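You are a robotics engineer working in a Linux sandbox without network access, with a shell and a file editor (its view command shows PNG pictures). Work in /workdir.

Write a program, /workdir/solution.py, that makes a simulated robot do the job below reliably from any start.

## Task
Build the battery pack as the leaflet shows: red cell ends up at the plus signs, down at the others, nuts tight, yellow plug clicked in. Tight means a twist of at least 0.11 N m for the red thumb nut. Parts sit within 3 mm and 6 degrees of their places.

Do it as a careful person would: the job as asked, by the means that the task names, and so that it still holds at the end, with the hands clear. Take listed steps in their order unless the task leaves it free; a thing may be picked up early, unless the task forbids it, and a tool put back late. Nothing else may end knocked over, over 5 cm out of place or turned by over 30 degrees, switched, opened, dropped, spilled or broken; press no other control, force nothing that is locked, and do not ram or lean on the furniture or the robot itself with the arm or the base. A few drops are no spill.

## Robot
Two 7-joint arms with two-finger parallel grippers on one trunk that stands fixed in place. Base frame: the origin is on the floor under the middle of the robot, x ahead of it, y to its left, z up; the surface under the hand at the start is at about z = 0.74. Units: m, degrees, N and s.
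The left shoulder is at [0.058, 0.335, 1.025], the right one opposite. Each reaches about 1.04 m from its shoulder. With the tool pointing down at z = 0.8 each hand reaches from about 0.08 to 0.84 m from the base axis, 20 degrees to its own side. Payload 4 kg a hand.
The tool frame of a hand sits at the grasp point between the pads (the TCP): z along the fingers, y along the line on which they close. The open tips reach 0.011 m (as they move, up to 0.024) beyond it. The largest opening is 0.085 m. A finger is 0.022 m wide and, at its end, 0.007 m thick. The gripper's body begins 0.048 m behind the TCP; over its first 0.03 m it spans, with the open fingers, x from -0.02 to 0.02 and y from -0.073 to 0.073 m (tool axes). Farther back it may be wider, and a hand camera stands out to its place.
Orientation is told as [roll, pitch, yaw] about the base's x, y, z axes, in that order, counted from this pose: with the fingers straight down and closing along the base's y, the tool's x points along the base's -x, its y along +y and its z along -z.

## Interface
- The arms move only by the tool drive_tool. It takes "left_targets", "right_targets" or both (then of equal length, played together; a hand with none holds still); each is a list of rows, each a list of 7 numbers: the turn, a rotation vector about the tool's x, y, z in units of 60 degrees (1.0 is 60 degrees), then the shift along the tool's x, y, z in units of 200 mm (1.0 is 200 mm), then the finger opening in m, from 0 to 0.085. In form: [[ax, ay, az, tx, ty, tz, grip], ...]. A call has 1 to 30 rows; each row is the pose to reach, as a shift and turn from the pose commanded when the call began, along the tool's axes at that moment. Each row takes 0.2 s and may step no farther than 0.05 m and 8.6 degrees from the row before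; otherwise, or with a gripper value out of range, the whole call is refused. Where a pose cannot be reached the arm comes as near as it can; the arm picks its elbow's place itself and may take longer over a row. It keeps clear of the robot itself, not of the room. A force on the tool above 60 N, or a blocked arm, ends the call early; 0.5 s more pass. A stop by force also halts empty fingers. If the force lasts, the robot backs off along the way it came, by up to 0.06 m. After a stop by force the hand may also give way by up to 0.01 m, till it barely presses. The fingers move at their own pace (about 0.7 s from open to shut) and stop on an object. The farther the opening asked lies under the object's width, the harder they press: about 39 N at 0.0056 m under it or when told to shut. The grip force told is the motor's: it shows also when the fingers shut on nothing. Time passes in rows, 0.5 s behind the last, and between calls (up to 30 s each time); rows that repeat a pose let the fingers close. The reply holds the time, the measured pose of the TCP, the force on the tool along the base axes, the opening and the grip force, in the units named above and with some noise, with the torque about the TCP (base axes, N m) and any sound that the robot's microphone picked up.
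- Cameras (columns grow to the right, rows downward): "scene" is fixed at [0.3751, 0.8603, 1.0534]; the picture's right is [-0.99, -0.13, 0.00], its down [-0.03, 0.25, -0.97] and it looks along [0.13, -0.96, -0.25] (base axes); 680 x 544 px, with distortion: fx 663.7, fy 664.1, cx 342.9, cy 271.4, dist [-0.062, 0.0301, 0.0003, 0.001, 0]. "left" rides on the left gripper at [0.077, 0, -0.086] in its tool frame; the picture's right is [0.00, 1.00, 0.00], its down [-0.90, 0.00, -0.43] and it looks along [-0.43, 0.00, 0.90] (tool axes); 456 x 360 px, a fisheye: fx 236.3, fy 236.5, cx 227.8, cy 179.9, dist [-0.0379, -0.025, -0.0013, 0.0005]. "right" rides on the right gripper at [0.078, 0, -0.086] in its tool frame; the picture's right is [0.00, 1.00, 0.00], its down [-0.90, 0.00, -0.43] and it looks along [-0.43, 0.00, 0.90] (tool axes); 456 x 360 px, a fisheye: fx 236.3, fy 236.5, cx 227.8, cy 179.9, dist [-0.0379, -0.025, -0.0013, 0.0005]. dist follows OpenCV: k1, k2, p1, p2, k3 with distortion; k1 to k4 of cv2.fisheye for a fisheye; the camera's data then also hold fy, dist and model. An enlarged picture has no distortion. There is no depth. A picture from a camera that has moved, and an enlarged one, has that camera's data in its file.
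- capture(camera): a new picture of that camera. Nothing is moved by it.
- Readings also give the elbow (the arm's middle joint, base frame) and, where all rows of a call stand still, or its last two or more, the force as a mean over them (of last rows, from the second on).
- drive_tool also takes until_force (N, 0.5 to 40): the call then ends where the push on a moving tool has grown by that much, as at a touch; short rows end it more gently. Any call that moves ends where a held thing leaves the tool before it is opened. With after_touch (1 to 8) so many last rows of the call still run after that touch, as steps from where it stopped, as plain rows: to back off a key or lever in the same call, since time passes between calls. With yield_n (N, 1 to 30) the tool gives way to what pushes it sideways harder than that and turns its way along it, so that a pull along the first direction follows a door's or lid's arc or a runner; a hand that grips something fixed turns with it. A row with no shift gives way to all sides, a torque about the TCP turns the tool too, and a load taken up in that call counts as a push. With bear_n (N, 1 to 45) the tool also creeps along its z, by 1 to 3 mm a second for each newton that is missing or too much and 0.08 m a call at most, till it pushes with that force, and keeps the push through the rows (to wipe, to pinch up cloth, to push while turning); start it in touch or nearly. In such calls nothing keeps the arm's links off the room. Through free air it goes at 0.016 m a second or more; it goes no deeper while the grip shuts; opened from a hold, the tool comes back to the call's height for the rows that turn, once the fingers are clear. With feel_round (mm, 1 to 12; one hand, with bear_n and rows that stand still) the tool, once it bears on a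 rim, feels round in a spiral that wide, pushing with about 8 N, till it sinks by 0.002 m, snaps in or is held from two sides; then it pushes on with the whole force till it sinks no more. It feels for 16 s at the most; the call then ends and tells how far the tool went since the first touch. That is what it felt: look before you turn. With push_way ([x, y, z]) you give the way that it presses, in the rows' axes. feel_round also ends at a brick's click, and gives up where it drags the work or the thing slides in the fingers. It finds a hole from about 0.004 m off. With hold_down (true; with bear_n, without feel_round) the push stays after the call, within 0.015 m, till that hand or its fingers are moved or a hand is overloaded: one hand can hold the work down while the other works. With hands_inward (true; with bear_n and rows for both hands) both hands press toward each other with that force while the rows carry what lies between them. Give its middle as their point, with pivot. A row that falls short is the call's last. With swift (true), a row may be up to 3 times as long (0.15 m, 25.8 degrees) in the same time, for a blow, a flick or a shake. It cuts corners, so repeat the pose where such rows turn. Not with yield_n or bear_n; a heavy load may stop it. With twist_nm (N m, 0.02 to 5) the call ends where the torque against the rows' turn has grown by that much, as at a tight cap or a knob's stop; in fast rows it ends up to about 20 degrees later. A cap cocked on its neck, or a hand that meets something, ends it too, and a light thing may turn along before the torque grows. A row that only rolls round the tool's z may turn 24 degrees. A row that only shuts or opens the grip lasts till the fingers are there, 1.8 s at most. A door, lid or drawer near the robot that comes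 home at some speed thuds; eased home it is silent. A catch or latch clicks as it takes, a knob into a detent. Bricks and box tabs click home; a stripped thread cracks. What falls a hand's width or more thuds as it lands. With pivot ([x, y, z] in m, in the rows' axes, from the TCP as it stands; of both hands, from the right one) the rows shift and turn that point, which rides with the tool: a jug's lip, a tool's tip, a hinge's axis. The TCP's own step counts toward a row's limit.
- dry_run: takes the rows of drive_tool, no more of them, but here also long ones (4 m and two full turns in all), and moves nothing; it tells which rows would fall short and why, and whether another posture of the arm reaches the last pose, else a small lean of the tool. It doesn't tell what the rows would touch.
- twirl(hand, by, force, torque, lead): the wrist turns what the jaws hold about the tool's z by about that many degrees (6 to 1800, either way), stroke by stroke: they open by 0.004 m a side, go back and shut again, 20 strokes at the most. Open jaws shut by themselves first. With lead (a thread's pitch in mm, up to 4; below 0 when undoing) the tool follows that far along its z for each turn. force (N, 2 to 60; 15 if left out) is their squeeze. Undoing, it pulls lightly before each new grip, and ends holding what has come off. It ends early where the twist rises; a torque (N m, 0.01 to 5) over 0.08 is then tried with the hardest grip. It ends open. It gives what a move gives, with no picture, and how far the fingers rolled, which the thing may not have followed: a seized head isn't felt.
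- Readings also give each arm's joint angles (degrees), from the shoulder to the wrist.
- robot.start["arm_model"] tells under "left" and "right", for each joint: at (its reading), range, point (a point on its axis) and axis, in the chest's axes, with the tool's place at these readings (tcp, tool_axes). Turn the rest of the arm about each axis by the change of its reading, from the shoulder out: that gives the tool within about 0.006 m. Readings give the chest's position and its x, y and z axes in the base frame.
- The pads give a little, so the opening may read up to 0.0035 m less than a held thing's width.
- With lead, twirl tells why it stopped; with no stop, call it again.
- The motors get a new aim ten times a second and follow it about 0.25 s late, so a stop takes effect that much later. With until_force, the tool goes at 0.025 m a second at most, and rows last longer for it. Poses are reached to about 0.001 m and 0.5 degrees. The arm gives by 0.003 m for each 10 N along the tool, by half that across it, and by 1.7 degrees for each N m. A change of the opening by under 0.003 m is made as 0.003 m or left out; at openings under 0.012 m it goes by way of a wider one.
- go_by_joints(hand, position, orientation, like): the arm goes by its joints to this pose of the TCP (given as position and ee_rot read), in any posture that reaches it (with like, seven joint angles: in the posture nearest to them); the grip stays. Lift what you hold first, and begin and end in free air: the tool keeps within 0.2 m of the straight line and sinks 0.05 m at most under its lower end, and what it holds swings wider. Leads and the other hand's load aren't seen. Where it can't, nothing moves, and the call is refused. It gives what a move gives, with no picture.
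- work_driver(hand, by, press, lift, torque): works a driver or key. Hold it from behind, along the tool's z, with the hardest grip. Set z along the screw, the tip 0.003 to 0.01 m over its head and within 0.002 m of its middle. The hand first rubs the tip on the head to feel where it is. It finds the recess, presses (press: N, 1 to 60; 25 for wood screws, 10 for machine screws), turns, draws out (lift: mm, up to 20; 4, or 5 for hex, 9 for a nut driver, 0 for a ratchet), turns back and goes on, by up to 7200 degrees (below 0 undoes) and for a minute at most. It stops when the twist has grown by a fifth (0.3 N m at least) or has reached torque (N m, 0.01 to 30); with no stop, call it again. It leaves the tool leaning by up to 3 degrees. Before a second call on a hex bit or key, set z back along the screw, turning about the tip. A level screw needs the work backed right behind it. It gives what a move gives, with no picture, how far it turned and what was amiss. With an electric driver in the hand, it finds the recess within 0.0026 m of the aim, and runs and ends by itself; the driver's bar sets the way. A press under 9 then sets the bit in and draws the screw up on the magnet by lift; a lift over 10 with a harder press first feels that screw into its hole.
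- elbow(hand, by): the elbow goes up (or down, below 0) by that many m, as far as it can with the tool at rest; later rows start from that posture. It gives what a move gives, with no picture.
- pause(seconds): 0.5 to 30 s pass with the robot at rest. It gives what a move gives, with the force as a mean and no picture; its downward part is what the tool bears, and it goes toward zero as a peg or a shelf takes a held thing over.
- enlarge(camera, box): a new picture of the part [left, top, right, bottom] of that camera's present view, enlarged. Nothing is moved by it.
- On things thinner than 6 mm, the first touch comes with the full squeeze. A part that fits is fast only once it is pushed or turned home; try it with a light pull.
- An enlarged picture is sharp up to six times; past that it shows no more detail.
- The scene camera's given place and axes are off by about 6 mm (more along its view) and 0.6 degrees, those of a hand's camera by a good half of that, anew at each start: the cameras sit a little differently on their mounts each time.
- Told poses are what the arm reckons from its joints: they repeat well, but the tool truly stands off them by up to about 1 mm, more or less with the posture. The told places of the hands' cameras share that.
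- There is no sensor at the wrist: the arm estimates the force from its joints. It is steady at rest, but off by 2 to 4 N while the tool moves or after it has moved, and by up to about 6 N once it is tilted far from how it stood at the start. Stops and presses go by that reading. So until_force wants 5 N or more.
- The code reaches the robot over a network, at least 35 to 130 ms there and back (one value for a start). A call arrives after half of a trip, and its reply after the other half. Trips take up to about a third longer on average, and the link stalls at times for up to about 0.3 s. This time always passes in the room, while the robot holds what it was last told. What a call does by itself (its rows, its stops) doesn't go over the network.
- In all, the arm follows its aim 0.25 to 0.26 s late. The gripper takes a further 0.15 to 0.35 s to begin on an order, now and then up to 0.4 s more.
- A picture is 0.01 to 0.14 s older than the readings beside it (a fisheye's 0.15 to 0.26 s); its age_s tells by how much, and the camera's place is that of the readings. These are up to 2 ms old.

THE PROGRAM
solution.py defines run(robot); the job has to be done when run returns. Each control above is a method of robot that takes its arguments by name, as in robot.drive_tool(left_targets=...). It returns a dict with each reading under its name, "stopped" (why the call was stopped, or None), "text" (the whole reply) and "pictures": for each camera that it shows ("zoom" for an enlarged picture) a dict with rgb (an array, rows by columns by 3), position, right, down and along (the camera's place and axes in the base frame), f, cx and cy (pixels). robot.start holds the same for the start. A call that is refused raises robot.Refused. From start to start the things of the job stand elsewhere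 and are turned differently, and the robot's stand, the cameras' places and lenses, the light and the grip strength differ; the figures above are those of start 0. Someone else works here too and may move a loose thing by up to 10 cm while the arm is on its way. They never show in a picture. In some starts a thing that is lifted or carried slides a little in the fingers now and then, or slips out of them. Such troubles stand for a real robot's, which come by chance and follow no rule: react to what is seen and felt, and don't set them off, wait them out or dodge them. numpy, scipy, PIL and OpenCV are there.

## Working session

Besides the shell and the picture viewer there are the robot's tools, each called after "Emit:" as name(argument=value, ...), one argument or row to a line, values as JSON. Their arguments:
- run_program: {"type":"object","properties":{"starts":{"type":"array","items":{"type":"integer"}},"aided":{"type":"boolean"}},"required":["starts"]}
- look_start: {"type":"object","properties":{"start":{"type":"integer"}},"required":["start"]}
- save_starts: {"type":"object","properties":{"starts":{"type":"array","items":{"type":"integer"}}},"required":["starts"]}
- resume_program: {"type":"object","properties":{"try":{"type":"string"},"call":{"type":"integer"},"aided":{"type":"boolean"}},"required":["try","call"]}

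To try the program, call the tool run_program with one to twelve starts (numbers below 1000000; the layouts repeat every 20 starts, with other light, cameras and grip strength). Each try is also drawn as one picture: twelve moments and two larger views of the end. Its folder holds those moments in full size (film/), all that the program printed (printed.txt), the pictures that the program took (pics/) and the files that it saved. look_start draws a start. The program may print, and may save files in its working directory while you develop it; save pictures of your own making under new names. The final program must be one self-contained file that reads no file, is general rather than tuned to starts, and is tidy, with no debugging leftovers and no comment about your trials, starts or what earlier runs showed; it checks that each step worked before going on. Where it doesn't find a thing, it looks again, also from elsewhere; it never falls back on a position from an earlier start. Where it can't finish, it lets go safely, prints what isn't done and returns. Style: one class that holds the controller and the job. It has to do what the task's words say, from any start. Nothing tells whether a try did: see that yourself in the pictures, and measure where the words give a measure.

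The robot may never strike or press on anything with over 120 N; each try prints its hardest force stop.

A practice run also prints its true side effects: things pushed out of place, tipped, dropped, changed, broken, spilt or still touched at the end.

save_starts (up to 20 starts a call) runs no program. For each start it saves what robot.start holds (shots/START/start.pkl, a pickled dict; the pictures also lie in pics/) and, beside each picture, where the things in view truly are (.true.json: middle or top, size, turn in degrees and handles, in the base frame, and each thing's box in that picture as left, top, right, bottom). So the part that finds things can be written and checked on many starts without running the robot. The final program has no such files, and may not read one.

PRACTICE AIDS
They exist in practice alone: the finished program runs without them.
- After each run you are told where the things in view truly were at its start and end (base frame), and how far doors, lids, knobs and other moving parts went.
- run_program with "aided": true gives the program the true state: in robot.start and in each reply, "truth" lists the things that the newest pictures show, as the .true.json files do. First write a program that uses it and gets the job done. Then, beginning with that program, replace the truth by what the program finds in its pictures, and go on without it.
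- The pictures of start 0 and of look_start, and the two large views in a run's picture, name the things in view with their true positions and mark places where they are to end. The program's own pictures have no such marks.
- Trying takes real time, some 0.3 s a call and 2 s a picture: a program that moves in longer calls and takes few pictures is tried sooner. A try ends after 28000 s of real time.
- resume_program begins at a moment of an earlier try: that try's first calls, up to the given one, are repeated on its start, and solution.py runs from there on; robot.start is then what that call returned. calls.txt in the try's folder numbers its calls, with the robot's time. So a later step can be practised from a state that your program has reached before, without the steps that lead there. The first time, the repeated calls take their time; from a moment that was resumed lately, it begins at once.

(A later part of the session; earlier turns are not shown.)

```bash
cd /workdir && sed -n 1340,1545p solution.py; echo ......; sed -n 1680,1740p solution.py
```

```text
        def later(spot, obstacles):
            next_choice = direct(levelled(kind, spot), obstacles)
            return next_choice.cost if next_choice else np.inf

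        kind, part = found.kind, found.part
        options = list(chain(pinches(kind, part), grasps(GRIPS[kind] if tilt(kind, part) <= SLIGHT_TILT else [])))
        choices = [self.best_grasp(hand, options, part, found.obstacles, partial(awry, hand)) for hand in SIDES]
        for first in sorted(filter(None, choices), key=lambda choice: choice.cost):
            last = self.second_grasp(kind, first) if needs_both_hands(kind, first.grasp) else first
            spot = self.free_spot(last.hand, kind, last, later, part) if last else None
            if spot is not None:
                self.pick(found, first)
                self.held[first.hand].chances = 0
                if last is not first:
                    self.hand_over(self.offering(first.hand, kind, first.grasp), last)
                self.put_down(last.hand, spot)
                return True
        return False

    def offering(self, hand, kind, grasp):
        """Where a hand holds a long part out with its top towards the other hand."""
        spec, side = PARTS[kind], SIDES[hand]
        twist = 90 - 90 * side - np.degrees(np.arctan2(grasp[2, 1], -grasp[2, 0]))
        axes = turn(-50 * side * Y) @ tool_axes(twist) @ grasp[:3, :3].T
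        return self.holder @ placed(0, spec.lane, 135) @ pose(axes=axes) @ pose(-spec.centre)

    def second_grasp(self, kind, first):
        """The grasp by which the other hand takes over a long part that is held out to it, or None."""
        def later(grasp, width):
            return righted(kind, grasp, width)[0] + 60 * (1 + (meeting @ grasp)[2, 2])

        meeting = self.offering(first.hand, kind, first.grasp)
        giver = np.vstack([block(*box, 6) for box in hand_boxes(first.width + PLAY)[:-2]])
        obstacles = np.vstack([self.fixtures(), apply(self.holder, LOOSE_THINGS), apply(meeting @ first.grasp, giver),
                               apply(meeting, block(*PARTS[kind].extent, 6))])
        return self.best_grasp(OTHER[first.hand], grasps([TURNING_GRIP]), meeting, obstacles, later)

    def free_spot(self, hand, kind, hold, later=None, part=None):
        """Where in front of the holder a part can be put down with a hold, or None.

        later(spot, obstacles) is the cost of what follows if it is upright there, and part is where
        it lies now. If it isn't upright yet, the hand is left room to lean along the lane.
        """
        self.make_room_for(hand)
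        self.travel(hand, self.vantage(hand, apply(self.holder, (0, LANE * MM, 0)), 0, 330))
        view = self.capture(hand)
        rgb, seen = self.bench_view(view, 5)
        unsafe = apply(raised(self.holder, 10), PLAN[::3, ::3][(~seen | (rgb.mean(2) < 70))[::3, ::3]])
        unsafe = unsafe if part is None else unsafe[beside(unsafe, kind, part) > 10]
        obstacles, rest = self.clutter(view, kind, part), righted(kind, hold.grasp, hold.width)[1]
        best, blocked, upright = (np.inf, None), np.vstack([obstacles, unsafe]), tilt(kind, rest) <= SLIGHT_TILT
        for x, y in sorted(FREE_SPOTS, key=lambda spot: np.hypot(*spot)):
            for yaw in (0, 180, 90, 270) if upright else (0, 180):
                spot = self.holder @ placed(x, y, 0, yaw) @ rest
                if beside(blocked, kind, spot).min() > (9 if PARTS[kind].long else 20):
                    cost = self.strain(hand, spot @ hold.grasp, hold.width + PLAY, obstacles)
                    if later and upright and cost < best[0]:
                        cost += later(spot, obstacles)
                    if cost < best[0]:
                        best = cost, spot
            if best[0] < 12:
                break
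        return best[1]

    def put_down(self, hand, spot):
        held = self.held[hand]
        self.travel(hand, within_reach(hand, raised(spot @ held.grasp, 25), FULL_REACH))
        self.move(hand, spot @ held.grasp, step=3, rest=1, pressing=True, until_force=12)
        self.let_go(hand)
        self.spilled.add(held.kind)
        self.lift(hand, 40)

    def set_aside(self, hand):
        held = self.held[hand]
        spot = self.free_spot(hand, held.kind, held)
        if spot is None:
            raise RuntimeError(f"there is no room to put the {held.kind} down")
        self.put_down(hand, spot)

    def fetch_upright(self, kind, seat):
        """The left hand picks a part up and offers it to the right, which takes the end that is to be on top."""
        def later(grasp, width):
            return self.placing("right", kind, seat, grasp, width)[0]

        stance = REVERSED if seat[2, 0] < 0 else np.eye(4)
        options = list(grasps([TAKING_GRIPS[kind]], stance @ inverse(UPRIGHT)))
        obstacles, offers = np.vstack([self.fixtures(), apply(self.holder, LOOSE_THINGS)]), []
        for height in (65, 80, 100, 135):
            meeting = self.holder @ placed(0, LANE, height) @ pose(axes=turn(-45 * Y)) @ stance
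            taking = self.best_grasp("right", options, meeting, obstacles, later)
            offers += [(taking.cost + 0.3 * height, meeting, taking)] if taking else []
        if not offers:
            raise RuntimeError(f"the {kind}'s place is out of reach")
        _, meeting, taking = min(offers, key=lambda offer: offer[0])
        if not self.held["left"]:
            self.fetch("left", kind, stance=stance)
        self.hand_over(meeting, taking)

    def hand_over(self, meeting, taking):
        """One hand holds a part out at the meeting place, and the other takes it."""
        taker, giver = taking.hand, OTHER[taking.hand]
        held = self.held[giver]
        self.park(taker)
        self.travel(giver, meeting @ held.grasp)
        part = self.measure_held(giver)
        self.opening[taker] = taking.width + 18
        self.travel(taker, part @ taking.grasp @ placed(z=-70))
        self.move(taker, part @ taking.grasp @ placed(z=-35), rest=3)
        starts = (raised(part, rise) for rise in (0, 3, -3, -7))
        part, quality = best_fit(self.close_ups(taker, held.kind, part), PARTS[held.kind].shape, starts, [2] * 6)
        self.check_hold(giver)
        if quality < PARTS[held.kind].least_fit:
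            raise RuntimeError(f"the {taker} hand doesn't see the offered {held.kind}")
        target = part @ taking.grasp
        self.settle(taker, target @ placed(z=-22))
        if self.move(taker, target, step=4, until_force=10):
            raise RuntimeError(f"the {taker} hand met something on its way to the offered {held.kind}")
        self.check_hold(giver)
        self.take_hold(held.kind, taking)
        self.held[taker].chances = held.chances
        self.let_go(giver)
        self.park(giver)

    # Assembling.

    def fitter(self, kind, seat):
        """The hand that sets a part. A nut is turned by the left hand where that reaches it well."""
        top = self.holder @ seat @ next(grasps(GRIPS["nut"]))[0]
        by_left = kind == "nut" and stretch("left", top) < max(stretch("right", top), EASY_REACH)
        return "left" if by_left else "right"

    def line_up(self, hand, kind, seat):
        """Measures the held part in front of its seat, and brings it to just above the seat's rim."""
        held, spec = self.held[hand], PARTS[kind]
        if kind == "nut":
            goal = raised(self.holder @ seat, spec.thread)
            goal = turned_about(goal, goal[:3, 3], (120 * SIDES[hand] - twist_and_swing(goal @ held.grasp, 0)[0]) * Z)
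            goal = within_reach(hand, goal @ held.grasp, FULL_REACH, goal[:3, 3]) @ inverse(held.grasp)
        else:
            goal = self.holder @ self.placing(hand, kind, seat, held.grasp, held.width)[1]
        hovering = raised(goal, spec.stroke + 14)
        in_lane, close_by = (pose(y * MM * self.holder[:3, 1]) @ hovering for y in (spec.lane, -42))
        self.make_room_for(hand)
        if kind not in TAKING_GRIPS:
            carried = raised(in_lane, LEVELS[0] - self.height(in_lane))
            self.travel(hand, within_reach(hand, carried @ held.grasp, FULL_REACH))
        self.travel(hand, within_reach(hand, in_lane @ held.grasp, FULL_REACH))
        self.measure_held(hand)
        target, lopsided = goal @ held.grasp, spec.long and abs(held.grasp[0, 3]) > 45 * MM
        if lopsided or clearance(self.fixtures(), target, held.width + PLAY) < -4:
            raise RuntimeError(f"the {kind} sits askew in the {hand} hand")
        self.over_seat, self.located = True, False
        self.move(hand, close_by @ held.grasp, step=15)
        over = within_reach(hand, hovering @ held.grasp, FULL_REACH)
        path = line(self.aim[hand], over, 5) + line(over, raised(target, spec.dip + 9), 5)
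        if self.drive(hand, path, until_force=12):
            raise RuntimeError(f"something is in the way of the {kind}")
        self.settle(hand, raised(target, spec.dip + 7))
        return goal

    def shortfall(self, hand, goal):
        """By how many millimetres the held part is above a goal, at its higher end."""
        corners = block(*PARTS[self.held[hand].kind].extent)
        return (apply(self.held_part(hand), corners) - apply(goal, corners))[:, 2].max() / MM

    def enter(self, hand, goal):
        """Dips the held part past the rim of its seat, too lightly to jam it, till it finds the way in.

        A long part is looked at each time, because it swings in the fingers if one end is held back.
        With the others the hand feels round as a last resort.
        """
        held, spec = self.held[hand], PARTS[self.held[hand].kind]
        self.snapped = False
        for x, y in DIPS:
            high, low = (placed(x, y, spec.dip + above) @ goal @ held.grasp for above in (7, 0))
            self.drive(hand, [high] * 3 + line(high, low, 1.5) + [low] * 2, pressing=True)
            if spec.long:
                self.measure_held(hand)
            if self.shortfall(hand, goal) < spec.dip + spec.lag:
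                return placed(x / 2, y / 2) @ goal
        if not spec.long:
            self.bear(hand, 10, rows=2, feel_round=3)
        if self.shortfall(hand, goal) > spec.dip + spec.lag:
            self.lift(hand, spec.stroke - spec.dip + 10)
            raise RuntimeError(f"the {held.kind} doesn't find its way into its seat")
        return pose(np.r_[self.held_part(hand)[:2, 3], goal[2, 3]], goal[:3, :3])

    def push_home(self, hand, goal):
        """Lowers the held part to its goal, and pushes where it sticks. The plug has to click."""
        held = self.held[hand]
        self.entered = True
        self.move(hand, raised(goal @ held.grasp, -3), step=3, pressing=True, until_force=10)
        for force in PARTS[held.kind].pushes:
            if self.shortfall(hand, goal) > 2.8 or (held.kind == "plug" and not self.snapped):
                self.bear(hand, force)
        if held.kind == "plug" and not self.snapped:
            raise RuntimeError("the plug doesn't click in")

    def twist_borne(self, hand, width):
        """Turns a nut on a little with the hardest grip, and gives the twist that it then bears.

        The torque reading drifts as the arm moves, so it is compared with that after opening on the spot.
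        """
        self.set_fingers(hand, 0)
        try:
            self.drive(hand, [self.aim[hand] @ placed(yaw=angle) for angle in (2, 4, 6, 8)], pressing=True)
......
        return True

    def complete(self, kind, seat):
        self.over_seat, self.entered, self.bumps, self.misses = False, False, [], []
        for variation in VARIATIONS:
            self.variation = variation
            if self.attempt(self.install, kind, seat):
                self.fitted.append((kind, seat))
                points = apply(seat, block(*PARTS[kind].extent, 6))
                # Hands come from above, so the room under a part is taken too.
                self.pack = np.vstack([self.pack, points, points[::2] * (1, 1, 0.6)])
                return True
            self.attempt(self.recover)
        return False

    def prepare(self):
        """Finds the holder, reads its signs and calibrates the cameras."""
        self.unwind()
        self.find_holder()
        self.plus = self.study_front()
        self.calibrate("right")
        holder = self.holder
        self.calibrate("left")
        self.holder = holder
        self.locate("right", STUD_SHAPE)

    def steps(self):
        """The leaflet's steps: each part with its seat in the holder's frame."""
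        red_up, red_down = placed(z=CONTACT_HEIGHT + 21) @ UPRIGHT, placed(z=CONTACT_HEIGHT + 21.8) @ UPRIGHT @ REVERSED
        return ([("cell", placed(x) @ red_up) for x, plus in zip(POCKETS, self.plus) if plus]
                + [("cell", placed(x) @ red_down) for x, plus in zip(POCKETS, self.plus) if not plus]
                + [("frame", placed(z=FRAME_SEAT))]
                + [("link", placed(x, 0, LINK_SEAT)) for x in POCKETS.reshape(3, 2).mean(1)]
                + [("cover", placed(z=COVER_SEAT))]
                + [("nut", placed(x, 0, NUT_SEAT)) for x in STUDS]
                + [("plug", placed(SOCKET, 0, SOCKET_TOP) @ UPRIGHT)])

    def build(self):
        if self.attempt(self.prepare) or self.attempt(self.prepare):
            steps = self.steps()
            while steps and self.complete(*steps[0]):
                del steps[0]
            print("Not fitted: " + ", ".join(kind for kind, _ in steps) + "." if steps else "The pack is built.")
        else:
            print("Nothing is fitted: the holder couldn't be measured.")
        self.attempt(self.recover, True)
        for hand in SIDES:
            self.attempt(self.park, hand)


def run(robot):
    PackBuilder(robot).build()
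```

Emit:
run_program(
  starts=[2000,2001,2002,2003,2004,2005,2006,2007,2008,2009,2010,2011],
)

```text
start 2000: the program ran to its end; ended at 1584 s after 725 calls; force stops 0; side effects: none; picture: runs/038_start2000/film.png
truly, at the start (base frame, m): green cell middle [0.493, 0.287, 0.759], turned -98.0 degrees; green cell middle [0.487, 0.245, 0.759], turned -98.0 degrees; green cell middle [0.482, 0.203, 0.759], turned -98.0 degrees; green cell middle [0.476, 0.162, 0.759], turned -98.0 degrees; green cell middle [0.47, 0.12, 0.759], turned -98.0 degrees; green cell middle [0.464, 0.079, 0.759], turned -98.0 degrees; grey cell frame middle [0.446, -0.28, 0.747], turned -78.0 degrees; copper link middle [0.687, 0.019, 0.748], turned 4.0 degrees; copper link middle [0.73, -0.351, 0.748], turned 39.0 degrees; copper link middle [0.48, 0.01, 0.748], turned 22.0 degrees; blue pack cover middle [0.576, -0.319, 0.747], turned -99.0 degrees; red thumb nut middle [0.599, 0.343, 0.746], turned 83.0 degrees; red thumb nut middle [0.709, 0.274, 0.746], turned 20.0 degrees; yellow arming plug middle [0.564, 0.188, 0.746], turned -127.0 degrees; cell board middle [0.479, 0.183, 0.745], turned -98.0 degrees; plug rest middle [0.631, 0.187, 0.746], turned -95.0 degrees
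truly, at the end (base frame, m): green cell middle [0.602, -0.035, 0.771], turned -5.0 degrees; green cell middle [0.607, 0.017, 0.771], turned -5.0 degrees; green cell middle [0.605, -0.009, 0.771], turned -177.0 degrees; green cell middle [0.61, 0.042, 0.771], turned 176.0 degrees; grey cell frame middle [0.604, -0.022, 0.791], turned -95.0 degrees; blue pack cover middle [0.604, -0.022, 0.805], turned -95.0 degrees; red thumb nut middle [0.595, -0.114, 0.818], turned -13.0 degrees; red thumb nut middle [0.612, 0.07, 0.818], turned -164.0 degrees; yellow arming plug middle [0.593, -0.137, 0.77], turned -95.0 degrees; folded yellow club t-shirt middle [0.524, 0.653, 0.771], turned -94.0 degrees; folded yellow club t-shirt middle [0.527, 0.657, 0.75], turned -96.0 degrees; cell board middle [0.479, 0.183, 0.745], turned -98.0 degrees; damper middle [0.33, -0.764, 0.8], turned -95.0 degrees; red coil spring middle [0.487, -0.764, 0.769], turned -95.0 degrees; plug rest middle [0.631, 0.187, 0.746], turned -95.0 degrees; bleeding block middle [0.359, -0.798, 0.749], turned -95.0 degrees
Trouble: the cover slipped out of the right hand.
Trouble: the nut slipped out of the left hand.
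Trouble: the nut slipped out of the left hand.
The pack is built.

start 2001: the program ran to its end; ended at 1356 s after 586 calls; force stops 0; side effects: none; picture: runs/038_start2001/film.png
truly, at the start (base frame, m): green cell middle [0.368, 0.306, 0.759], turned -100.0 degrees; green cell middle [0.36, 0.264, 0.759], turned -100.0 degrees; green cell middle [0.353, 0.223, 0.759], turned -100.0 degrees; green cell middle [0.346, 0.181, 0.759], turned -100.0 degrees; green cell middle [0.339, 0.14, 0.759], turned -100.0 degrees; green cell middle [0.331, 0.099, 0.759], turned -100.0 degrees; grey cell frame middle [0.312, -0.19, 0.747], turned -106.0 degrees; copper link middle [0.536, -0.166, 0.748], turned 136.0 degrees; copper link middle [0.579, -0.387, 0.748], turned -96.0 degrees; copper link middle [0.497, -0.413, 0.748], turned 79.0 degrees; blue pack cover middle [0.47, -0.273, 0.747], turned 166.0 degrees; red thumb nut middle [0.506, 0.365, 0.746], turned -36.0 degrees; red thumb nut middle [0.476, 0.285, 0.746], turned -147.0 degrees; yellow arming plug middle [0.463, 0.166, 0.746], turned -8.0 degrees; plug rest middle [0.497, 0.209, 0.746], turned -95.0 degrees; cell board middle [0.35, 0.202, 0.745], turned -100.0 degrees
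truly, at the end (base frame, m): green cell middle [0.466, -0.065, 0.771], turned -5.0 degrees; green cell middle [0.47, -0.013, 0.771], turned -4.0 degrees; green cell middle [0.474, 0.039, 0.771], turned -3.0 degrees; green cell middle [0.468, -0.039, 0.771], turned 174.0 degrees; green cell middle [0.472, 0.013, 0.771], turned 175.0 degrees; green cell middle [0.477, 0.065, 0.771], turned 177.0 degrees; grey cell frame middle [0.471, 0.0, 0.791], turned -95.0 degrees; blue pack cover middle [0.471, 0.001, 0.805], turned -95.0 degrees; red thumb nut middle [0.464, -0.091, 0.818], turned -89.0 degrees; red thumb nut middle [0.479, 0.092, 0.818], turned -165.0 degrees; yellow arming plug middle [0.462, -0.115, 0.77], turned -94.0 degrees; cell board middle [0.35, 0.202, 0.745], turned -100.0 degrees; plug rest middle [0.497, 0.209, 0.746], turned -95.0 degrees; red coil spring middle [0.362, -0.744, 0.769], turned -95.0 degrees; damper middle [0.268, -0.749, 0.8], turned -95.0 degrees; damper middle [0.205, -0.744, 0.8], turned -95.0 degrees
The pack is built.

start 2002: the program ran to its end; ended at 1312 s after 570 calls; force stops 0; side effects: none; picture: runs/038_start2002/film.png
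truly, at the start (base frame, m): green cell middle [0.419, 0.324, 0.759], turned -94.0 degrees; green cell middle [0.416, 0.282, 0.759], turned -94.0 degrees; green cell middle [0.413, 0.24, 0.759], turned -94.0 degrees; green cell middle [0.41, 0.198, 0.759], turned -94.0 degrees; green cell middle [0.407, 0.156, 0.759], turned -94.0 degrees; green cell middle [0.404, 0.114, 0.759], turned -94.0 degrees; grey cell frame middle [0.438, -0.092, 0.747], turned -88.0 degrees; copper link middle [0.609, -0.164, 0.748], turned 112.0 degrees; copper link middle [0.385, -0.05, 0.748], turned 85.0 degrees; copper link middle [0.621, -0.36, 0.748], turned 132.0 degrees; blue pack cover middle [0.506, -0.331, 0.747], turned -100.0 degrees; red thumb nut middle [0.501, 0.281, 0.746], turned 167.0 degrees; red thumb nut middle [0.657, 0.215, 0.746], turned -58.0 degrees; yellow arming plug middle [0.505, 0.189, 0.746], turned 79.0 degrees; cell holder middle [0.549, -0.04, 0.784], turned -91.0 degrees; plug rest middle [0.564, 0.182, 0.746], turned -91.0 degrees
truly, at the end (base frame, m): green cell middle [0.548, -0.094, 0.771], turned 1.0 degrees; green cell middle [0.549, -0.042, 0.771], turned 2.0 degrees; green cell middle [0.551, 0.011, 0.771], turned 2.0 degrees; green cell middle [0.549, -0.068, 0.771], turned 179.0 degrees; green cell middle [0.55, -0.016, 0.771], turned -180.0 degrees; green cell middle [0.551, 0.037, 0.771], turned 180.0 degrees; grey cell frame middle [0.549, -0.028, 0.791], turned -91.0 degrees; blue pack cover middle [0.549, -0.028, 0.805], turned -91.0 degrees; red thumb nut middle [0.547, -0.12, 0.818], turned 170.0 degrees; red thumb nut middle [0.551, 0.064, 0.818], turned -31.0 degrees; yellow arming plug middle [0.547, -0.144, 0.77],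 turned -91.0 degrees; folded yellow club t-shirt middle [0.429, 0.644, 0.75], turned -93.0 degrees; cell board middle [0.412, 0.219, 0.745], turned -94.0 degrees; plug rest middle [0.564, 0.182, 0.746], turned -91.0 degrees; damper middle [0.389, -0.788, 0.8], turned -91.0 degrees; damper middle [0.325, -0.786, 0.8], turned -91.0 degrees
The pack is built.

start 2003: the program ran to its end; ended at 1298 s after 564 calls; force stops 0; side effects: none; picture: runs/038_start2003/film.png
truly, at the start (base frame, m): green cell middle [0.414, 0.267, 0.759], turned -88.0 degrees; green cell middle [0.415, 0.225, 0.759], turned -88.0 degrees; green cell middle [0.416, 0.183, 0.759], turned -88.0 degrees; green cell middle [0.417, 0.141, 0.759], turned -88.0 degrees; green cell middle [0.419, 0.099, 0.759], turned -88.0 degrees; green cell middle [0.42, 0.057, 0.759], turned -88.0 degrees; grey cell frame middle [0.314, -0.425, 0.747], turned -94.0 degrees; copper link middle [0.479, -0.299, 0.748], turned 16.0 degrees; copper link middle [0.392, -0.23, 0.748], turned -27.0 degrees; copper link middle [0.522, -0.419, 0.748], turned -140.0 degrees; blue pack cover middle [0.42, -0.475, 0.747], turned 98.0 degrees; red thumb nut middle [0.586, 0.236, 0.746], turned -117.0 degrees; red thumb nut middle [0.497, 0.2, 0.746], turned 170.0 degrees; yellow arming plug middle [0.62, 0.18, 0.746], turned 163.0 degrees; leaflet middle [0.713, -0.127, 0.873], turned -88.0 degrees; cell holder middle [0.503, -0.105, 0.784], turned -94.0 degrees
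truly, at the end (base frame, m): green cell middle [0.499, -0.158, 0.771], turned -3.0 degrees; green cell middle [0.503, -0.106, 0.771], turned -4.0 degrees; green cell middle [0.507, -0.055, 0.771], turned -3.0 degrees; green cell middle [0.501, -0.133, 0.771], turned 176.0 degrees; green cell middle [0.505, -0.08, 0.771], turned 177.0 degrees; green cell middle [0.508, -0.028, 0.771], turned 176.0 degrees; grey cell frame middle [0.504, -0.094, 0.791], turned -94.0 degrees; blue pack cover middle [0.504, -0.094, 0.805], turned -94.0 degrees; red thumb nut middle [0.498, -0.185, 0.818], turned -130.0 degrees; red thumb nut middle [0.51, -0.002, 0.818], turned 133.0 degrees; yellow arming plug middle [0.496, -0.209, 0.77], turned -94.0 degrees; folded yellow club t-shirt middle [0.412, 0.58, 0.771], turned -93.0 degrees; folded yellow club t-shirt middle [0.415, 0.584, 0.75], turned -95.0 degrees; cell board middle [0.417, 0.162, 0.745], turned -88.0 degrees; cell holder middle [0.503, -0.106, 0.784], turned -94.0 degrees; plug rest middle [0.528, 0.115, 0.746], turned -94.0 degrees
The pack is built.

start 2004: the program ran to its end; ended at 1379 s after 597 calls; force stops 0; side effects: none; picture: runs/038_start2004/film.png
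truly, at the start (base frame, m): green cell middle [0.364, 0.281, 0.759], turned -97.0 degrees; green cell middle [0.359, 0.239, 0.759], turned -97.0 degrees; green cell middle [0.354, 0.198, 0.759], turned -97.0 degrees; green cell middle [0.349, 0.156, 0.759], turned -97.0 degrees; green cell middle [0.344, 0.114, 0.759], turned -97.0 degrees; green cell middle [0.339, 0.072, 0.759], turned -97.0 degrees; grey cell frame middle [0.306, -0.235, 0.747], turned -86.0 degrees; copper link middle [0.555, 0.13, 0.748], turned 165.0 degrees; copper link middle [0.335, -0.069, 0.748], turned -124.0 degrees; copper link middle [0.489, -0.258, 0.748], turned -21.0 degrees; blue pack cover middle [0.395, -0.313, 0.747], turned -86.0 degrees; red thumb nut middle [0.525, 0.44, 0.746], turned -20.0 degrees; red thumb nut middle [0.487, 0.283, 0.746], turned -123.0 degrees; yellow arming plug middle [0.44, 0.243, 0.746], turned 72.0 degrees; cell holder middle [0.451, -0.033, 0.784], turned -96.0 degrees; leaflet middle [0.678, -0.098, 0.873], turned -96.0 degrees
truly, at the end (base frame, m): green cell middle [0.451, -0.035, 0.771], turned -7.0 degrees; green cell middle [0.457, 0.017, 0.771], turned -7.0 degrees; green cell middle [0.449, -0.06, 0.771], turned 168.0 degrees; green cell middle [0.454, -0.008, 0.771], turned 173.0 degrees; green cell middle [0.46, 0.043, 0.771], turned 173.0 degrees; green cell middle [0.446, -0.086, 0.771], turned -6.0 degrees; grey cell frame middle [0.452, -0.021, 0.791], turned -96.0 degrees; blue pack cover middle [0.452, -0.021, 0.805], turned -96.0 degrees; red thumb nut middle [0.443, -0.113, 0.818], turned -39.0 degrees; red thumb nut middle [0.462, 0.07, 0.818], turned -110.0 degrees; yellow arming plug middle [0.44, -0.137, 0.77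], turned -96.0 degrees; folded yellow club t-shirt middle [0.388, 0.659, 0.75], turned -97.0 degrees; cell board middle [0.351, 0.177, 0.745], turned -97.0 degrees; plug rest middle [0.484, 0.187, 0.746], turned -96.0 degrees; red coil spring middle [0.323, -0.762, 0.769], turned -96.0 degrees; damper middle [0.23, -0.765, 0.8], turned -96.0 degrees
The pack is built.

start 2005: the program ran to its end; ended at 1532 s after 670 calls; force stops 0; side effects: none; picture: runs/038_start2005/film.png
truly, at the start (base frame, m): green cell middle [0.44, 0.346, 0.759], turned -89.0 degrees; green cell middle [0.44, 0.304, 0.759], turned -89.0 degrees; green cell middle [0.441, 0.262, 0.759], turned -89.0 degrees; green cell middle [0.442, 0.22, 0.759], turned -89.0 degrees; green cell middle [0.443, 0.178, 0.759], turned -89.0 degrees; green cell middle [0.444, 0.136, 0.759], turned -89.0 degrees; grey cell frame middle [0.455, -0.281, 0.747], turned -77.0 degrees; copper link middle [0.458, -0.021, 0.748], turned -110.0 degrees; copper link middle [0.518, -0.435, 0.748], turned 37.0 degrees; copper link middle [0.679, -0.359, 0.748], turned 13.0 degrees; blue pack cover middle [0.563, -0.28, 0.747], turned -76.0 degrees; red thumb nut middle [0.661, 0.273, 0.746], turned 114.0 degrees; red thumb nut middle [0.513, 0.223, 0.746], turned 130.0 degrees; yellow arming plug middle [0.74, 0.19, 0.746], turned -38.0 degrees; cell board middle [0.442, 0.241, 0.745], turned -89.0 degrees; plug rest middle [0.581, 0.223, 0.746], turned -88.0 degrees
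truly, at the end (base frame, m): green cell middle [0.582, -0.052, 0.771], turned 4.0 degrees; green cell middle [0.58, 0.0, 0.771], turned 3.0 degrees; green cell middle [0.578, 0.053, 0.771], turned 167.0 degrees; green cell middle [0.581, -0.026, 0.771], turned -178.0 degrees; green cell middle [0.579, 0.026, 0.771], turned -179.0 degrees; green cell middle [0.577, 0.078, 0.771], turned -178.0 degrees; grey cell frame middle [0.579, 0.013, 0.791], turned -88.0 degrees; blue pack cover middle [0.579, 0.013, 0.805], turned 92.0 degrees; red thumb nut middle [0.583, -0.078, 0.818], turned 113.0 degrees; red thumb nut middle [0.576, 0.105, 0.818], turned 37.0 degrees; yellow arming plug middle [0.584, -0.103, 0.77], turned -88.0 degrees; cell board middle [0.441, 0.241, 0.745], turned -89.0 degrees; folded yellow club t-shirt middle [0.415, 0.672, 0.771], turned -87.0 degrees; folded yellow club t-shirt middle [0.418, 0.677, 0.75], turned -89.0 degrees; plug rest middle [0.581, 0.223, 0.746], turned -88.0 degrees; damper middle [0.402, -0.757, 0.8], turned -88.0 degrees
Trouble: the cell slipped out of the right hand.
Trouble: the cell slipped out of the left hand.
Trouble: the right hand missed the link.
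Trouble: the link slipped out of the right hand.
The pack is built.

start 2006: the program ran to its end; ended at 1409 s after 602 calls; force stops 0; side effects: none; picture: runs/038_start2006/film.png
truly, at the start (base frame, m): green cell middle [0.397, 0.406, 0.759], turned -74.0 degrees; green cell middle [0.408, 0.365, 0.759], turned -74.0 degrees; green cell middle [0.419, 0.325, 0.759], turned -74.0 degrees; green cell middle [0.431, 0.284, 0.759], turned -74.0 degrees; green cell middle [0.442, 0.244, 0.759], turned -74.0 degrees; green cell middle [0.453, 0.203, 0.759], turned -74.0 degrees; grey cell frame middle [0.502, -0.112, 0.747], turned 119.0 degrees; copper link middle [0.801, -0.196, 0.748], turned 37.0 degrees; copper link middle [0.674, -0.064, 0.748], turned -74.0 degrees; copper link middle [0.693, -0.263, 0.748], turned 100.0 degrees; blue pack cover middle [0.577, -0.322, 0.747], turned 114.0 degrees; red thumb nut middle [0.537, 0.501, 0.746], turned 23.0 degrees; red thumb nut middle [0.626, 0.268, 0.746], turned -8.0 degrees; yellow arming plug middle [0.624, 0.316, 0.746], turned -36.0 degrees; plug rest middle [0.569, 0.272, 0.746], turned -84.0 degrees; cell board middle [0.425, 0.305, 0.745], turned -74.0 degrees
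truly, at the end (base frame, m): green cell middle [0.59, -0.003, 0.771], turned 7.0 degrees; green cell middle [0.584, 0.049, 0.771], turned 6.0 degrees; green cell middle [0.579, 0.1, 0.771], turned 5.0 degrees; green cell middle [0.587, 0.022, 0.771], turned -173.0 degrees; green cell middle [0.582, 0.074, 0.771], turned -172.0 degrees; green cell middle [0.576, 0.126, 0.771], turned -174.0 degrees; grey cell frame middle [0.583, 0.062, 0.791], turned 96.0 degrees; blue pack cover middle [0.583, 0.061, 0.805], turned -84.0 degrees; red thumb nut middle [0.593, -0.03, 0.818], turned -20.0 degrees; red thumb nut middle [0.573, 0.153, 0.818], turned -6.0 degrees; yellow arming plug middle [0.596, -0.054, 0.77], turned -83.0 degrees; cell board middle [0.425, 0.305, 0.745], turned -74.0 degrees; plug rest middle [0.569, 0.272, 0.746], turned -84.0 degrees; folded yellow club t-shirt middle [0.372, 0.708, 0.771], turned -82.0 degrees; damper middle [0.461, -0.719, 0.8], turned -84.0 degrees; folded yellow club t-shirt middle [0.374, 0.712, 0.75], turned -85.0 degrees
Trouble: the right hand missed the link.
The pack is built.

start 2007: the program ran to its end; ended at 1383 s after 605 calls; force stops 0; side effects: none; picture: runs/038_start2007/film.png
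truly, at the start (base frame, m): green cell middle [0.45, 0.366, 0.759], turned -98.0 degrees; green cell middle [0.445, 0.324, 0.759], turned -98.0 degrees; green cell middle [0.439, 0.283, 0.759], turned -98.0 degrees; green cell middle [0.433, 0.241, 0.759], turned -98.0 degrees; green cell middle [0.427, 0.2, 0.759], turned -98.0 degrees; green cell middle [0.422, 0.158, 0.759], turned -98.0 degrees; grey cell frame middle [0.464, -0.315, 0.747], turned 97.0 degrees; copper link middle [0.463, -0.093, 0.748], turned -112.0 degrees; copper link middle [0.654, 0.067, 0.748], turned -37.0 degrees; copper link middle [0.545, -0.286, 0.748], turned -4.0 degrees; blue pack cover middle [0.652, -0.27, 0.747], turned -110.0 degrees; red thumb nut middle [0.622, 0.397, 0.746], turned 54.0 degrees; red thumb nut middle [0.59, 0.308, 0.746], turned 143.0 degrees; yellow arming plug middle [0.611, 0.157, 0.746], turned -41.0 degrees; cell holder middle [0.579, -0.021, 0.784], turned -84.0 degrees; cell board middle [0.436, 0.262, 0.745], turned -98.0 degrees
truly, at the end (base frame, m): green cell middle [0.585, -0.074, 0.771], turned 5.0 degrees; green cell middle [0.579, -0.023, 0.771], turned 7.0 degrees; green cell middle [0.574, 0.029, 0.771], turned 8.0 degrees; green cell middle [0.582, -0.049, 0.771], turned -174.0 degrees; green cell middle [0.576, 0.003, 0.771], turned -173.0 degrees; green cell middle [0.571, 0.055, 0.771], turned -174.0 degrees; grey cell frame middle [0.578, -0.009, 0.791], turned 96.0 degrees; blue pack cover middle [0.578, -0.009, 0.805], turned -84.0 degrees; red thumb nut middle [0.587, -0.101, 0.818], turned -37.0 degrees; red thumb nut middle [0.568, 0.082, 0.818], turned 158.0 degrees; yellow arming plug middle [0.611, 0.157, 0.746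], turned -41.0 degrees; folded yellow club t-shirt middle [0.368, 0.637, 0.771], turned -82.0 degrees; cell board middle [0.436, 0.263, 0.745], turned -98.0 degrees; folded yellow club t-shirt middle [0.37, 0.642, 0.75], turned -85.0 degrees; plug rest middle [0.565, 0.201, 0.746], turned -84.0 degrees; damper middle [0.455, -0.79, 0.8], turned -84.0 degrees
Trouble: the left hand missed the nut.
Trouble: the nut isn't seen in its seat.
Trouble: the holder couldn't be measured.
Trouble: the holder couldn't be measured.
Trouble: the holder couldn't be measured.
Trouble: the holder couldn't be measured.
Trouble: the holder couldn't be measured.
Trouble: the holder couldn't be measured.
Trouble: the holder couldn't be measured.
Trouble: the holder couldn't be measured.
Not fitted: nut, plug.

start 2008: the program ran to its end; ended at 1435 s after 628 calls; force stops 0; side effects: none; picture: runs/038_start2008/film.png
truly, at the start (base frame, m): green cell middle [0.448, 0.28, 0.759], turned -101.0 degrees; green cell middle [0.44, 0.239, 0.759], turned -101.0 degrees; green cell middle [0.431, 0.198, 0.759], turned -101.0 degrees; green cell middle [0.423, 0.156, 0.759], turned -101.0 degrees; green cell middle [0.415, 0.115, 0.759], turned -101.0 degrees; green cell middle [0.407, 0.074, 0.759], turned -101.0 degrees; grey cell frame middle [0.424, -0.113, 0.747], turned -105.0 degrees; copper link middle [0.429, -0.272, 0.748], turned 4.0 degrees; copper link middle [0.606, -0.396, 0.748], turned 53.0 degrees; copper link middle [0.628, -0.083, 0.748], turned 22.0 degrees; blue pack cover middle [0.423, -0.433, 0.747], turned -130.0 degrees; red thumb nut middle [0.668, 0.279, 0.746], turned 16.0 degrees; red thumb nut middle [0.535, 0.2, 0.746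], turned -68.0 degrees; yellow arming plug middle [0.515, 0.14, 0.746], turned 114.0 degrees; cell holder middle [0.543, -0.086, 0.784], turned -94.0 degrees; leaflet middle [0.77, -0.128, 0.873], turned -93.0 degrees
truly, at the end (base frame, m): green cell middle [0.54, -0.14, 0.771], turned -5.0 degrees; green cell middle [0.543, -0.088, 0.771], turned -4.0 degrees; green cell middle [0.547, -0.036, 0.771], turned -5.0 degrees; green cell middle [0.542, -0.114, 0.771], turned 175.0 degrees; green cell middle [0.546, -0.061, 0.771], turned 172.0 degrees; green cell middle [0.549, -0.01, 0.771], turned 172.0 degrees; grey cell frame middle [0.544, -0.075, 0.791], turned -94.0 degrees; blue pack cover middle [0.544, -0.074, 0.805], turned -94.0 degrees; red thumb nut middle [0.538, -0.166, 0.818], turned 15.0 degrees; red thumb nut middle [0.551, 0.017, 0.818], turned -90.0 degrees; yellow arming plug middle [0.537, -0.19, 0.77], turned -94.0 degrees; folded yellow club t-shirt middle [0.451, 0.599, 0.771], turned -93.0 degrees; folded yellow club t-shirt middle [0.454, 0.602, 0.75], turned -95.0 degrees; cell board middle [0.427, 0.177, 0.745], turned -101.0 degrees; plug rest middle [0.568, 0.134, 0.746], turned -94.0 degrees
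Trouble: the right hand met something on its way to the frame.
Trouble: the link doesn't find its way into its seat.
The pack is built.

start 2009: the program ran to its end; ended at 1669 s after 699 calls; force stops 0; side effects: none; picture: runs/038_start2009/film.png
truly, at the start (base frame, m): green cell middle [0.616, 0.32, 0.759], turned -94.0 degrees; green cell middle [0.614, 0.278, 0.759], turned -94.0 degrees; green cell middle [0.611, 0.236, 0.759], turned -94.0 degrees; green cell middle [0.608, 0.194, 0.759], turned -94.0 degrees; green cell middle [0.606, 0.152, 0.759], turned -94.0 degrees; green cell middle [0.603, 0.111, 0.759], turned -94.0 degrees; grey cell frame middle [0.529, -0.321, 0.747], turned -97.0 degrees; copper link middle [0.754, -0.235, 0.748], turned -133.0 degrees; copper link middle [0.548, -0.179, 0.748], turned 67.0 degrees; copper link middle [0.739, -0.325, 0.748], turned -139.0 degrees; blue pack cover middle [0.662, -0.302, 0.747], turned -102.0 degrees; red thumb nut middle [0.824, 0.341, 0.746], turned 122.0 degrees; red thumb nut middle [0.71, 0.244, 0.746], turned 119.0 degrees; yellow arming plug middle [0.803, 0.136, 0.746], turned -37.0 degrees; cell board middle [0.61, 0.215, 0.745], turned -94.0 degrees; cell holder middle [0.713, -0.046, 0.784], turned -97.0 degrees
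truly, at the end (base frame, m): green cell middle [0.707, -0.099, 0.771], turned -3.0 degrees; green cell middle [0.713, -0.047, 0.771], turned -7.0 degrees; green cell middle [0.719, 0.004, 0.771], turned -14.0 degrees; green cell middle [0.71, -0.073, 0.771], turned 172.0 degrees; green cell middle [0.716, -0.021, 0.771], turned -145.0 degrees; green cell middle [0.723, 0.03, 0.771], turned 172.0 degrees; grey cell frame middle [0.715, -0.034, 0.791], turned -97.0 degrees; blue pack cover middle [0.715, -0.034, 0.805], turned -97.0 degrees; red thumb nut middle [0.703, -0.125, 0.818], turned -173.0 degrees; red thumb nut middle [0.726, 0.057, 0.818], turned 129.0 degrees; yellow arming plug middle [0.7, -0.149, 0.77], turned -97.0 degrees; damper middle [0.416, -0.766, 0.8], turned -97.0 degrees; cell board middle [0.61, 0.215, 0.745], turned -94.0 degrees; folded yellow club t-shirt middle [0.658, 0.643, 0.771], turned -96.0 degrees; damper middle [0.48, -0.774, 0.8], turned -97.0 degrees; folded yellow club t-shirt middle [0.661, 0.647, 0.75], turned -98.0 degrees
Trouble: the cell slipped out of the left hand.
Trouble: the cell slipped out of the left hand.
Trouble: the cell slipped out of the left hand.
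Trouble: the right hand met something on its way to the frame.
Trouble: the link slipped out of the right hand.
The pack is built.

start 2010: the program ran to its end; ended at 1360 s after 604 calls; force stops 0; side effects: none; picture: runs/038_start2010/film.png
truly, at the start (base frame, m): green cell middle [0.364, 0.342, 0.759], turned -80.0 degrees; green cell middle [0.371, 0.3, 0.759], turned -80.0 degrees; green cell middle [0.379, 0.259, 0.759], turned -80.0 degrees; green cell middle [0.386, 0.217, 0.759], turned -80.0 degrees; green cell middle [0.393, 0.176, 0.759], turned -80.0 degrees; green cell middle [0.4, 0.135, 0.759], turned -80.0 degrees; grey cell frame middle [0.431, -0.187, 0.747], turned -81.0 degrees; copper link middle [0.759, -0.304, 0.748], turned -112.0 degrees; copper link middle [0.609, -0.355, 0.748], turned 2.0 degrees; copper link middle [0.393, -0.021, 0.748], turned -112.0 degrees; blue pack cover middle [0.532, -0.269, 0.747], turned -85.0 degrees; red thumb nut middle [0.441, 0.423, 0.746], turned -93.0 degrees; red thumb nut middle [0.492, 0.328, 0.746], turned -156.0 degrees; yellow arming plug middle [0.467, 0.249, 0.746], turned 23.0 degrees; plug rest middle [0.526, 0.232, 0.746], turned -85.0 degrees; cell board middle [0.382, 0.238, 0.745], turned -80.0 degrees
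truly, at the end (base frame, m): green cell middle [0.543, -0.043, 0.771], turned 7.0 degrees; green cell middle [0.538, 0.009, 0.771], turned 5.0 degrees; green cell middle [0.533, 0.06, 0.771], turned 5.0 degrees; green cell middle [0.54, -0.018, 0.771], turned -176.0 degrees; green cell middle [0.536, 0.034, 0.771], turned -175.0 degrees; green cell middle [0.531, 0.086, 0.771], turned -169.0 degrees; grey cell frame middle [0.537, 0.022, 0.791], turned -85.0 degrees; blue pack cover middle [0.537, 0.022, 0.805], turned -85.0 degrees; red thumb nut middle [0.545, -0.07, 0.818], turned 175.0 degrees; red thumb nut middle [0.528, 0.113, 0.818], turned -174.0 degrees; yellow arming plug middle [0.548, -0.094, 0.77], turned -84.0 degrees; cell board middle [0.382, 0.238, 0.745], turned -80.0 degrees; folded yellow club t-shirt middle [0.336, 0.671, 0.771], turned -83.0 degrees; folded yellow club t-shirt middle [0.339, 0.675, 0.75], turned -86.0 degrees; plug rest middle [0.526, 0.232, 0.746], turned -85.0 degrees; damper middle [0.402, -0.757, 0.8], turned -85.0 degrees
Trouble: the left hand missed the nut.
The pack is built.

start 2011: the program ran to its end; ended at 1336 s after 572 calls; force stops 0; side effects: none; picture: runs/038_start2011/film.png
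truly, at the start (base frame, m): green cell middle [0.344, 0.314, 0.759], turned -81.0 degrees; green cell middle [0.351, 0.273, 0.759], turned -81.0 degrees; green cell middle [0.357, 0.231, 0.759], turned -81.0 degrees; green cell middle [0.364, 0.19, 0.759], turned -81.0 degrees; green cell middle [0.37, 0.148, 0.759], turned -81.0 degrees; green cell middle [0.376, 0.107, 0.759], turned -81.0 degrees; grey cell frame middle [0.389, -0.195, 0.747], turned -85.0 degrees; copper link middle [0.576, -0.006, 0.748], turned -47.0 degrees; copper link middle [0.551, -0.165, 0.748], turned 61.0 degrees; copper link middle [0.652, -0.343, 0.748], turned 147.0 degrees; blue pack cover middle [0.488, -0.298, 0.747], turned -77.0 degrees; red thumb nut middle [0.568, 0.27, 0.746], turned -175.0 degrees; red thumb nut middle [0.436, 0.266, 0.746], turned -3.0 degrees; yellow arming plug middle [0.437, 0.218, 0.748], turned 173.0 degrees; cell board middle [0.36, 0.21, 0.745], turned -81.0 degrees; plug rest middle [0.491, 0.275, 0.746], turned -86.0 degrees
truly, at the end (base frame, m): green cell middle [0.495, 0.104, 0.771], turned -2.0 degrees; green cell middle [0.501, 0.026, 0.771], turned -176.0 degrees; green cell middle [0.497, 0.077, 0.771], turned -177.0 degrees; green cell middle [0.493, 0.129, 0.771], turned -176.0 degrees; green cell middle [0.503, 0.0, 0.771], turned 3.0 degrees; green cell middle [0.499, 0.052, 0.771], turned 4.0 degrees; grey cell frame middle [0.498, 0.065, 0.791], turned -86.0 degrees; copper link middle [0.493, 0.116, 0.8], turned 94.0 degrees; blue pack cover middle [0.498, 0.065, 0.805], turned 94.0 degrees; red thumb nut middle [0.505, -0.027, 0.818], turned -120.0 degrees; red thumb nut middle [0.491, 0.156, 0.818], turned 13.0 degrees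; yellow arming plug middle [0.507, -0.051, 0.77], turned -85.0 degrees; plug rest middle [0.491, 0.275, 0.746], turned -86.0 degrees; cell board middle [0.36, 0.21, 0.745], turned -81.0 degrees; damper middle [0.415, -0.707, 0.8], turned -86.0 degrees; red coil spring middle [0.506, -0.687, 0.769], turned -86.0 degrees
The pack is built.
```

```bash
cd /workdir && ls runs/038_start2007 && grep -n "twirl" runs/038_start2007/calls.txt | cut -c1-200; ls runs/038_start2007/pics | grep png | tail -45 | tr '\n' ' '; sed -n 1,80p dev/dv.py
```

```text
calls.txt
film
film.png
pics
printed.txt
solution.py
459:459 843.6 s twirl
463:463 890.8 s twirl
465:465 925.9 s twirl
469:469 972.0 s twirl
471:471 1013.9 s twirl
526:526 1137.1 s twirl
528:528 1181.4 s twirl
530:530 1216.5 s twirl
532:532 1260.7 s twirl
536:536 1304.9 s twirl
496_zoom.png 504_zoom.png 538_zoom.png 540_zoom.png 542_left.png 544_left.png 545_zoom.png 547_zoom.png 556_left.png 558_left.png 560_left.png 561_zoom.png 563_left.png 564_zoom.png 566_zoom.png 576_zoom.png 607_zoom.png 609_zoom.png 611_zoom.png 613_zoom.png 615_zoom.png 617_zoom.png 619_zoom.png 621_zoom.png 623_zoom.png 625_zoom.png 627_zoom.png 629_zoom.png 631_zoom.png 633_zoom.png 635_zoom.png 637_zoom.png 639_zoom.png 641_zoom.png 643_zoom.png 645_zoom.png 647_zoom.png 649_zoom.png 651_zoom.png 653_zoom.png 655_zoom.png 658_zoom.png 660_zoom.png 662_zoom.png 664_zoom.png import sys,glob,pickle,cv2,numpy as np
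sys.path.insert(0,'dev')
from mont import mont
exec(open('dev/p1_geo.py').read()+open('dev/p2_job.py').read())
np.set_printoptions(precision=2,suppress=True,linewidth=200)
def fmt(T): return '[%s | %s]' % (' '.join('%.2f' % v for v in T[:3, 3] / MM), ' '.join('%.1f' % v for v in rotation_of(T[:3, :3])))
class Run:
    def __init__(s,r):
        s.dir=glob.glob('runs/'+r.replace(':','_start')+('' if ':' in r else '*'))[0]; s.views,s.fits,s.states=pickle.load(open(s.dir+'/dev.pkl','rb'))
    def view(s,n):
        v=dict(s.views[n]); f=sorted(glob.glob(s.dir+'/pics/*.png'),key=lambda x:int(x.split('/')[-1].split('_')[0]))[-len(s.views):][list(s.views).index(n):]
        v['rgb']=cv2.imread(f[0])[:,:,::-1].copy(); v['smooth']=cv2.GaussianBlur((v['rgb']*v['gains']).astype('float32'),(0,0),0.7)
        v['fingers']=finger_mask(v,v['hands'] if 'hands' in v else s.old_hands(n)); return v
    def old_hands(s,n):
        import re
        H={}
        for l in open(s.dir+'/log.txt'):
            m=re.match(r'(\d+) t\d+ \S+ (\w) \d+ \[(.*?)\] \[(.*?)\] F .* o([\d.]+) j4',l)
            if m and int(m[1])<=n: H[m[2]]=(pose(np.array(m[3].split(),float)*MM,Rotation.from_euler('xyz',eval(m[4]),degrees=True).as_matrix()@DOWN),float(m[5]))
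        return list(H.values())
    def builder(s,n):
        b=PackBuilder.__new__(PackBuilder); v=s.views[n]; b.holder,b.leaflet,b.pack=v['holder'],v['leaflet'],v['pack']; return b
def show(rgb): return np.ascontiguousarray((255*np.clip(rgb/255.,0,1)**0.75).astype('uint8')[:,:,::-1])
def overlay(v,shape,T,text=''):
    im=show(v['rgb']*v['gains'])
    for P,N,c in outline(v,shape,T):
        px=project(v,apply(T,P)); e,ok=find_edges(v,px,N,c,3); good=ok&(np.abs(((px-e)*N).sum(1))<1.3)
        for q,g in zip(px,good): cv2.circle(im,tuple(np.round(q).astype(int)),1,(255,255,0) if g else (255,0,255),-1)
    cv2.drawContours(im,cv2.findContours(v['fingers'],cv2.RETR_LIST,cv2.CHAIN_APPROX_SIMPLE)[0],-1,(0,160,0),1)
    cv2.putText(im,text,(4,16),0,0.5,(0,255,255),1); return im
if __name__=='__main__':
    r=Run(sys.argv[1]); ims=[]
    for n in map(int,sys.argv[2:]):
        F=[f for f in r.fits if n in f[2]]; v=r.view(n)
        if F:
            f=max(F,key=lambda f:f[-1][1]); ims.append(overlay(v,f[3],f[-1][0],'%d %s %s q%.2f'%(n,f[0],f[1],f[-1][1])))
        else:
            ims.append(show(v['rgb']*v['gains'])); cv2.putText(ims[-1],str(n),(4,16),0,0.5,(0,255,255),1)
    mont(ims,min(4,len(ims)),'dev/m.png',0.9)
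```

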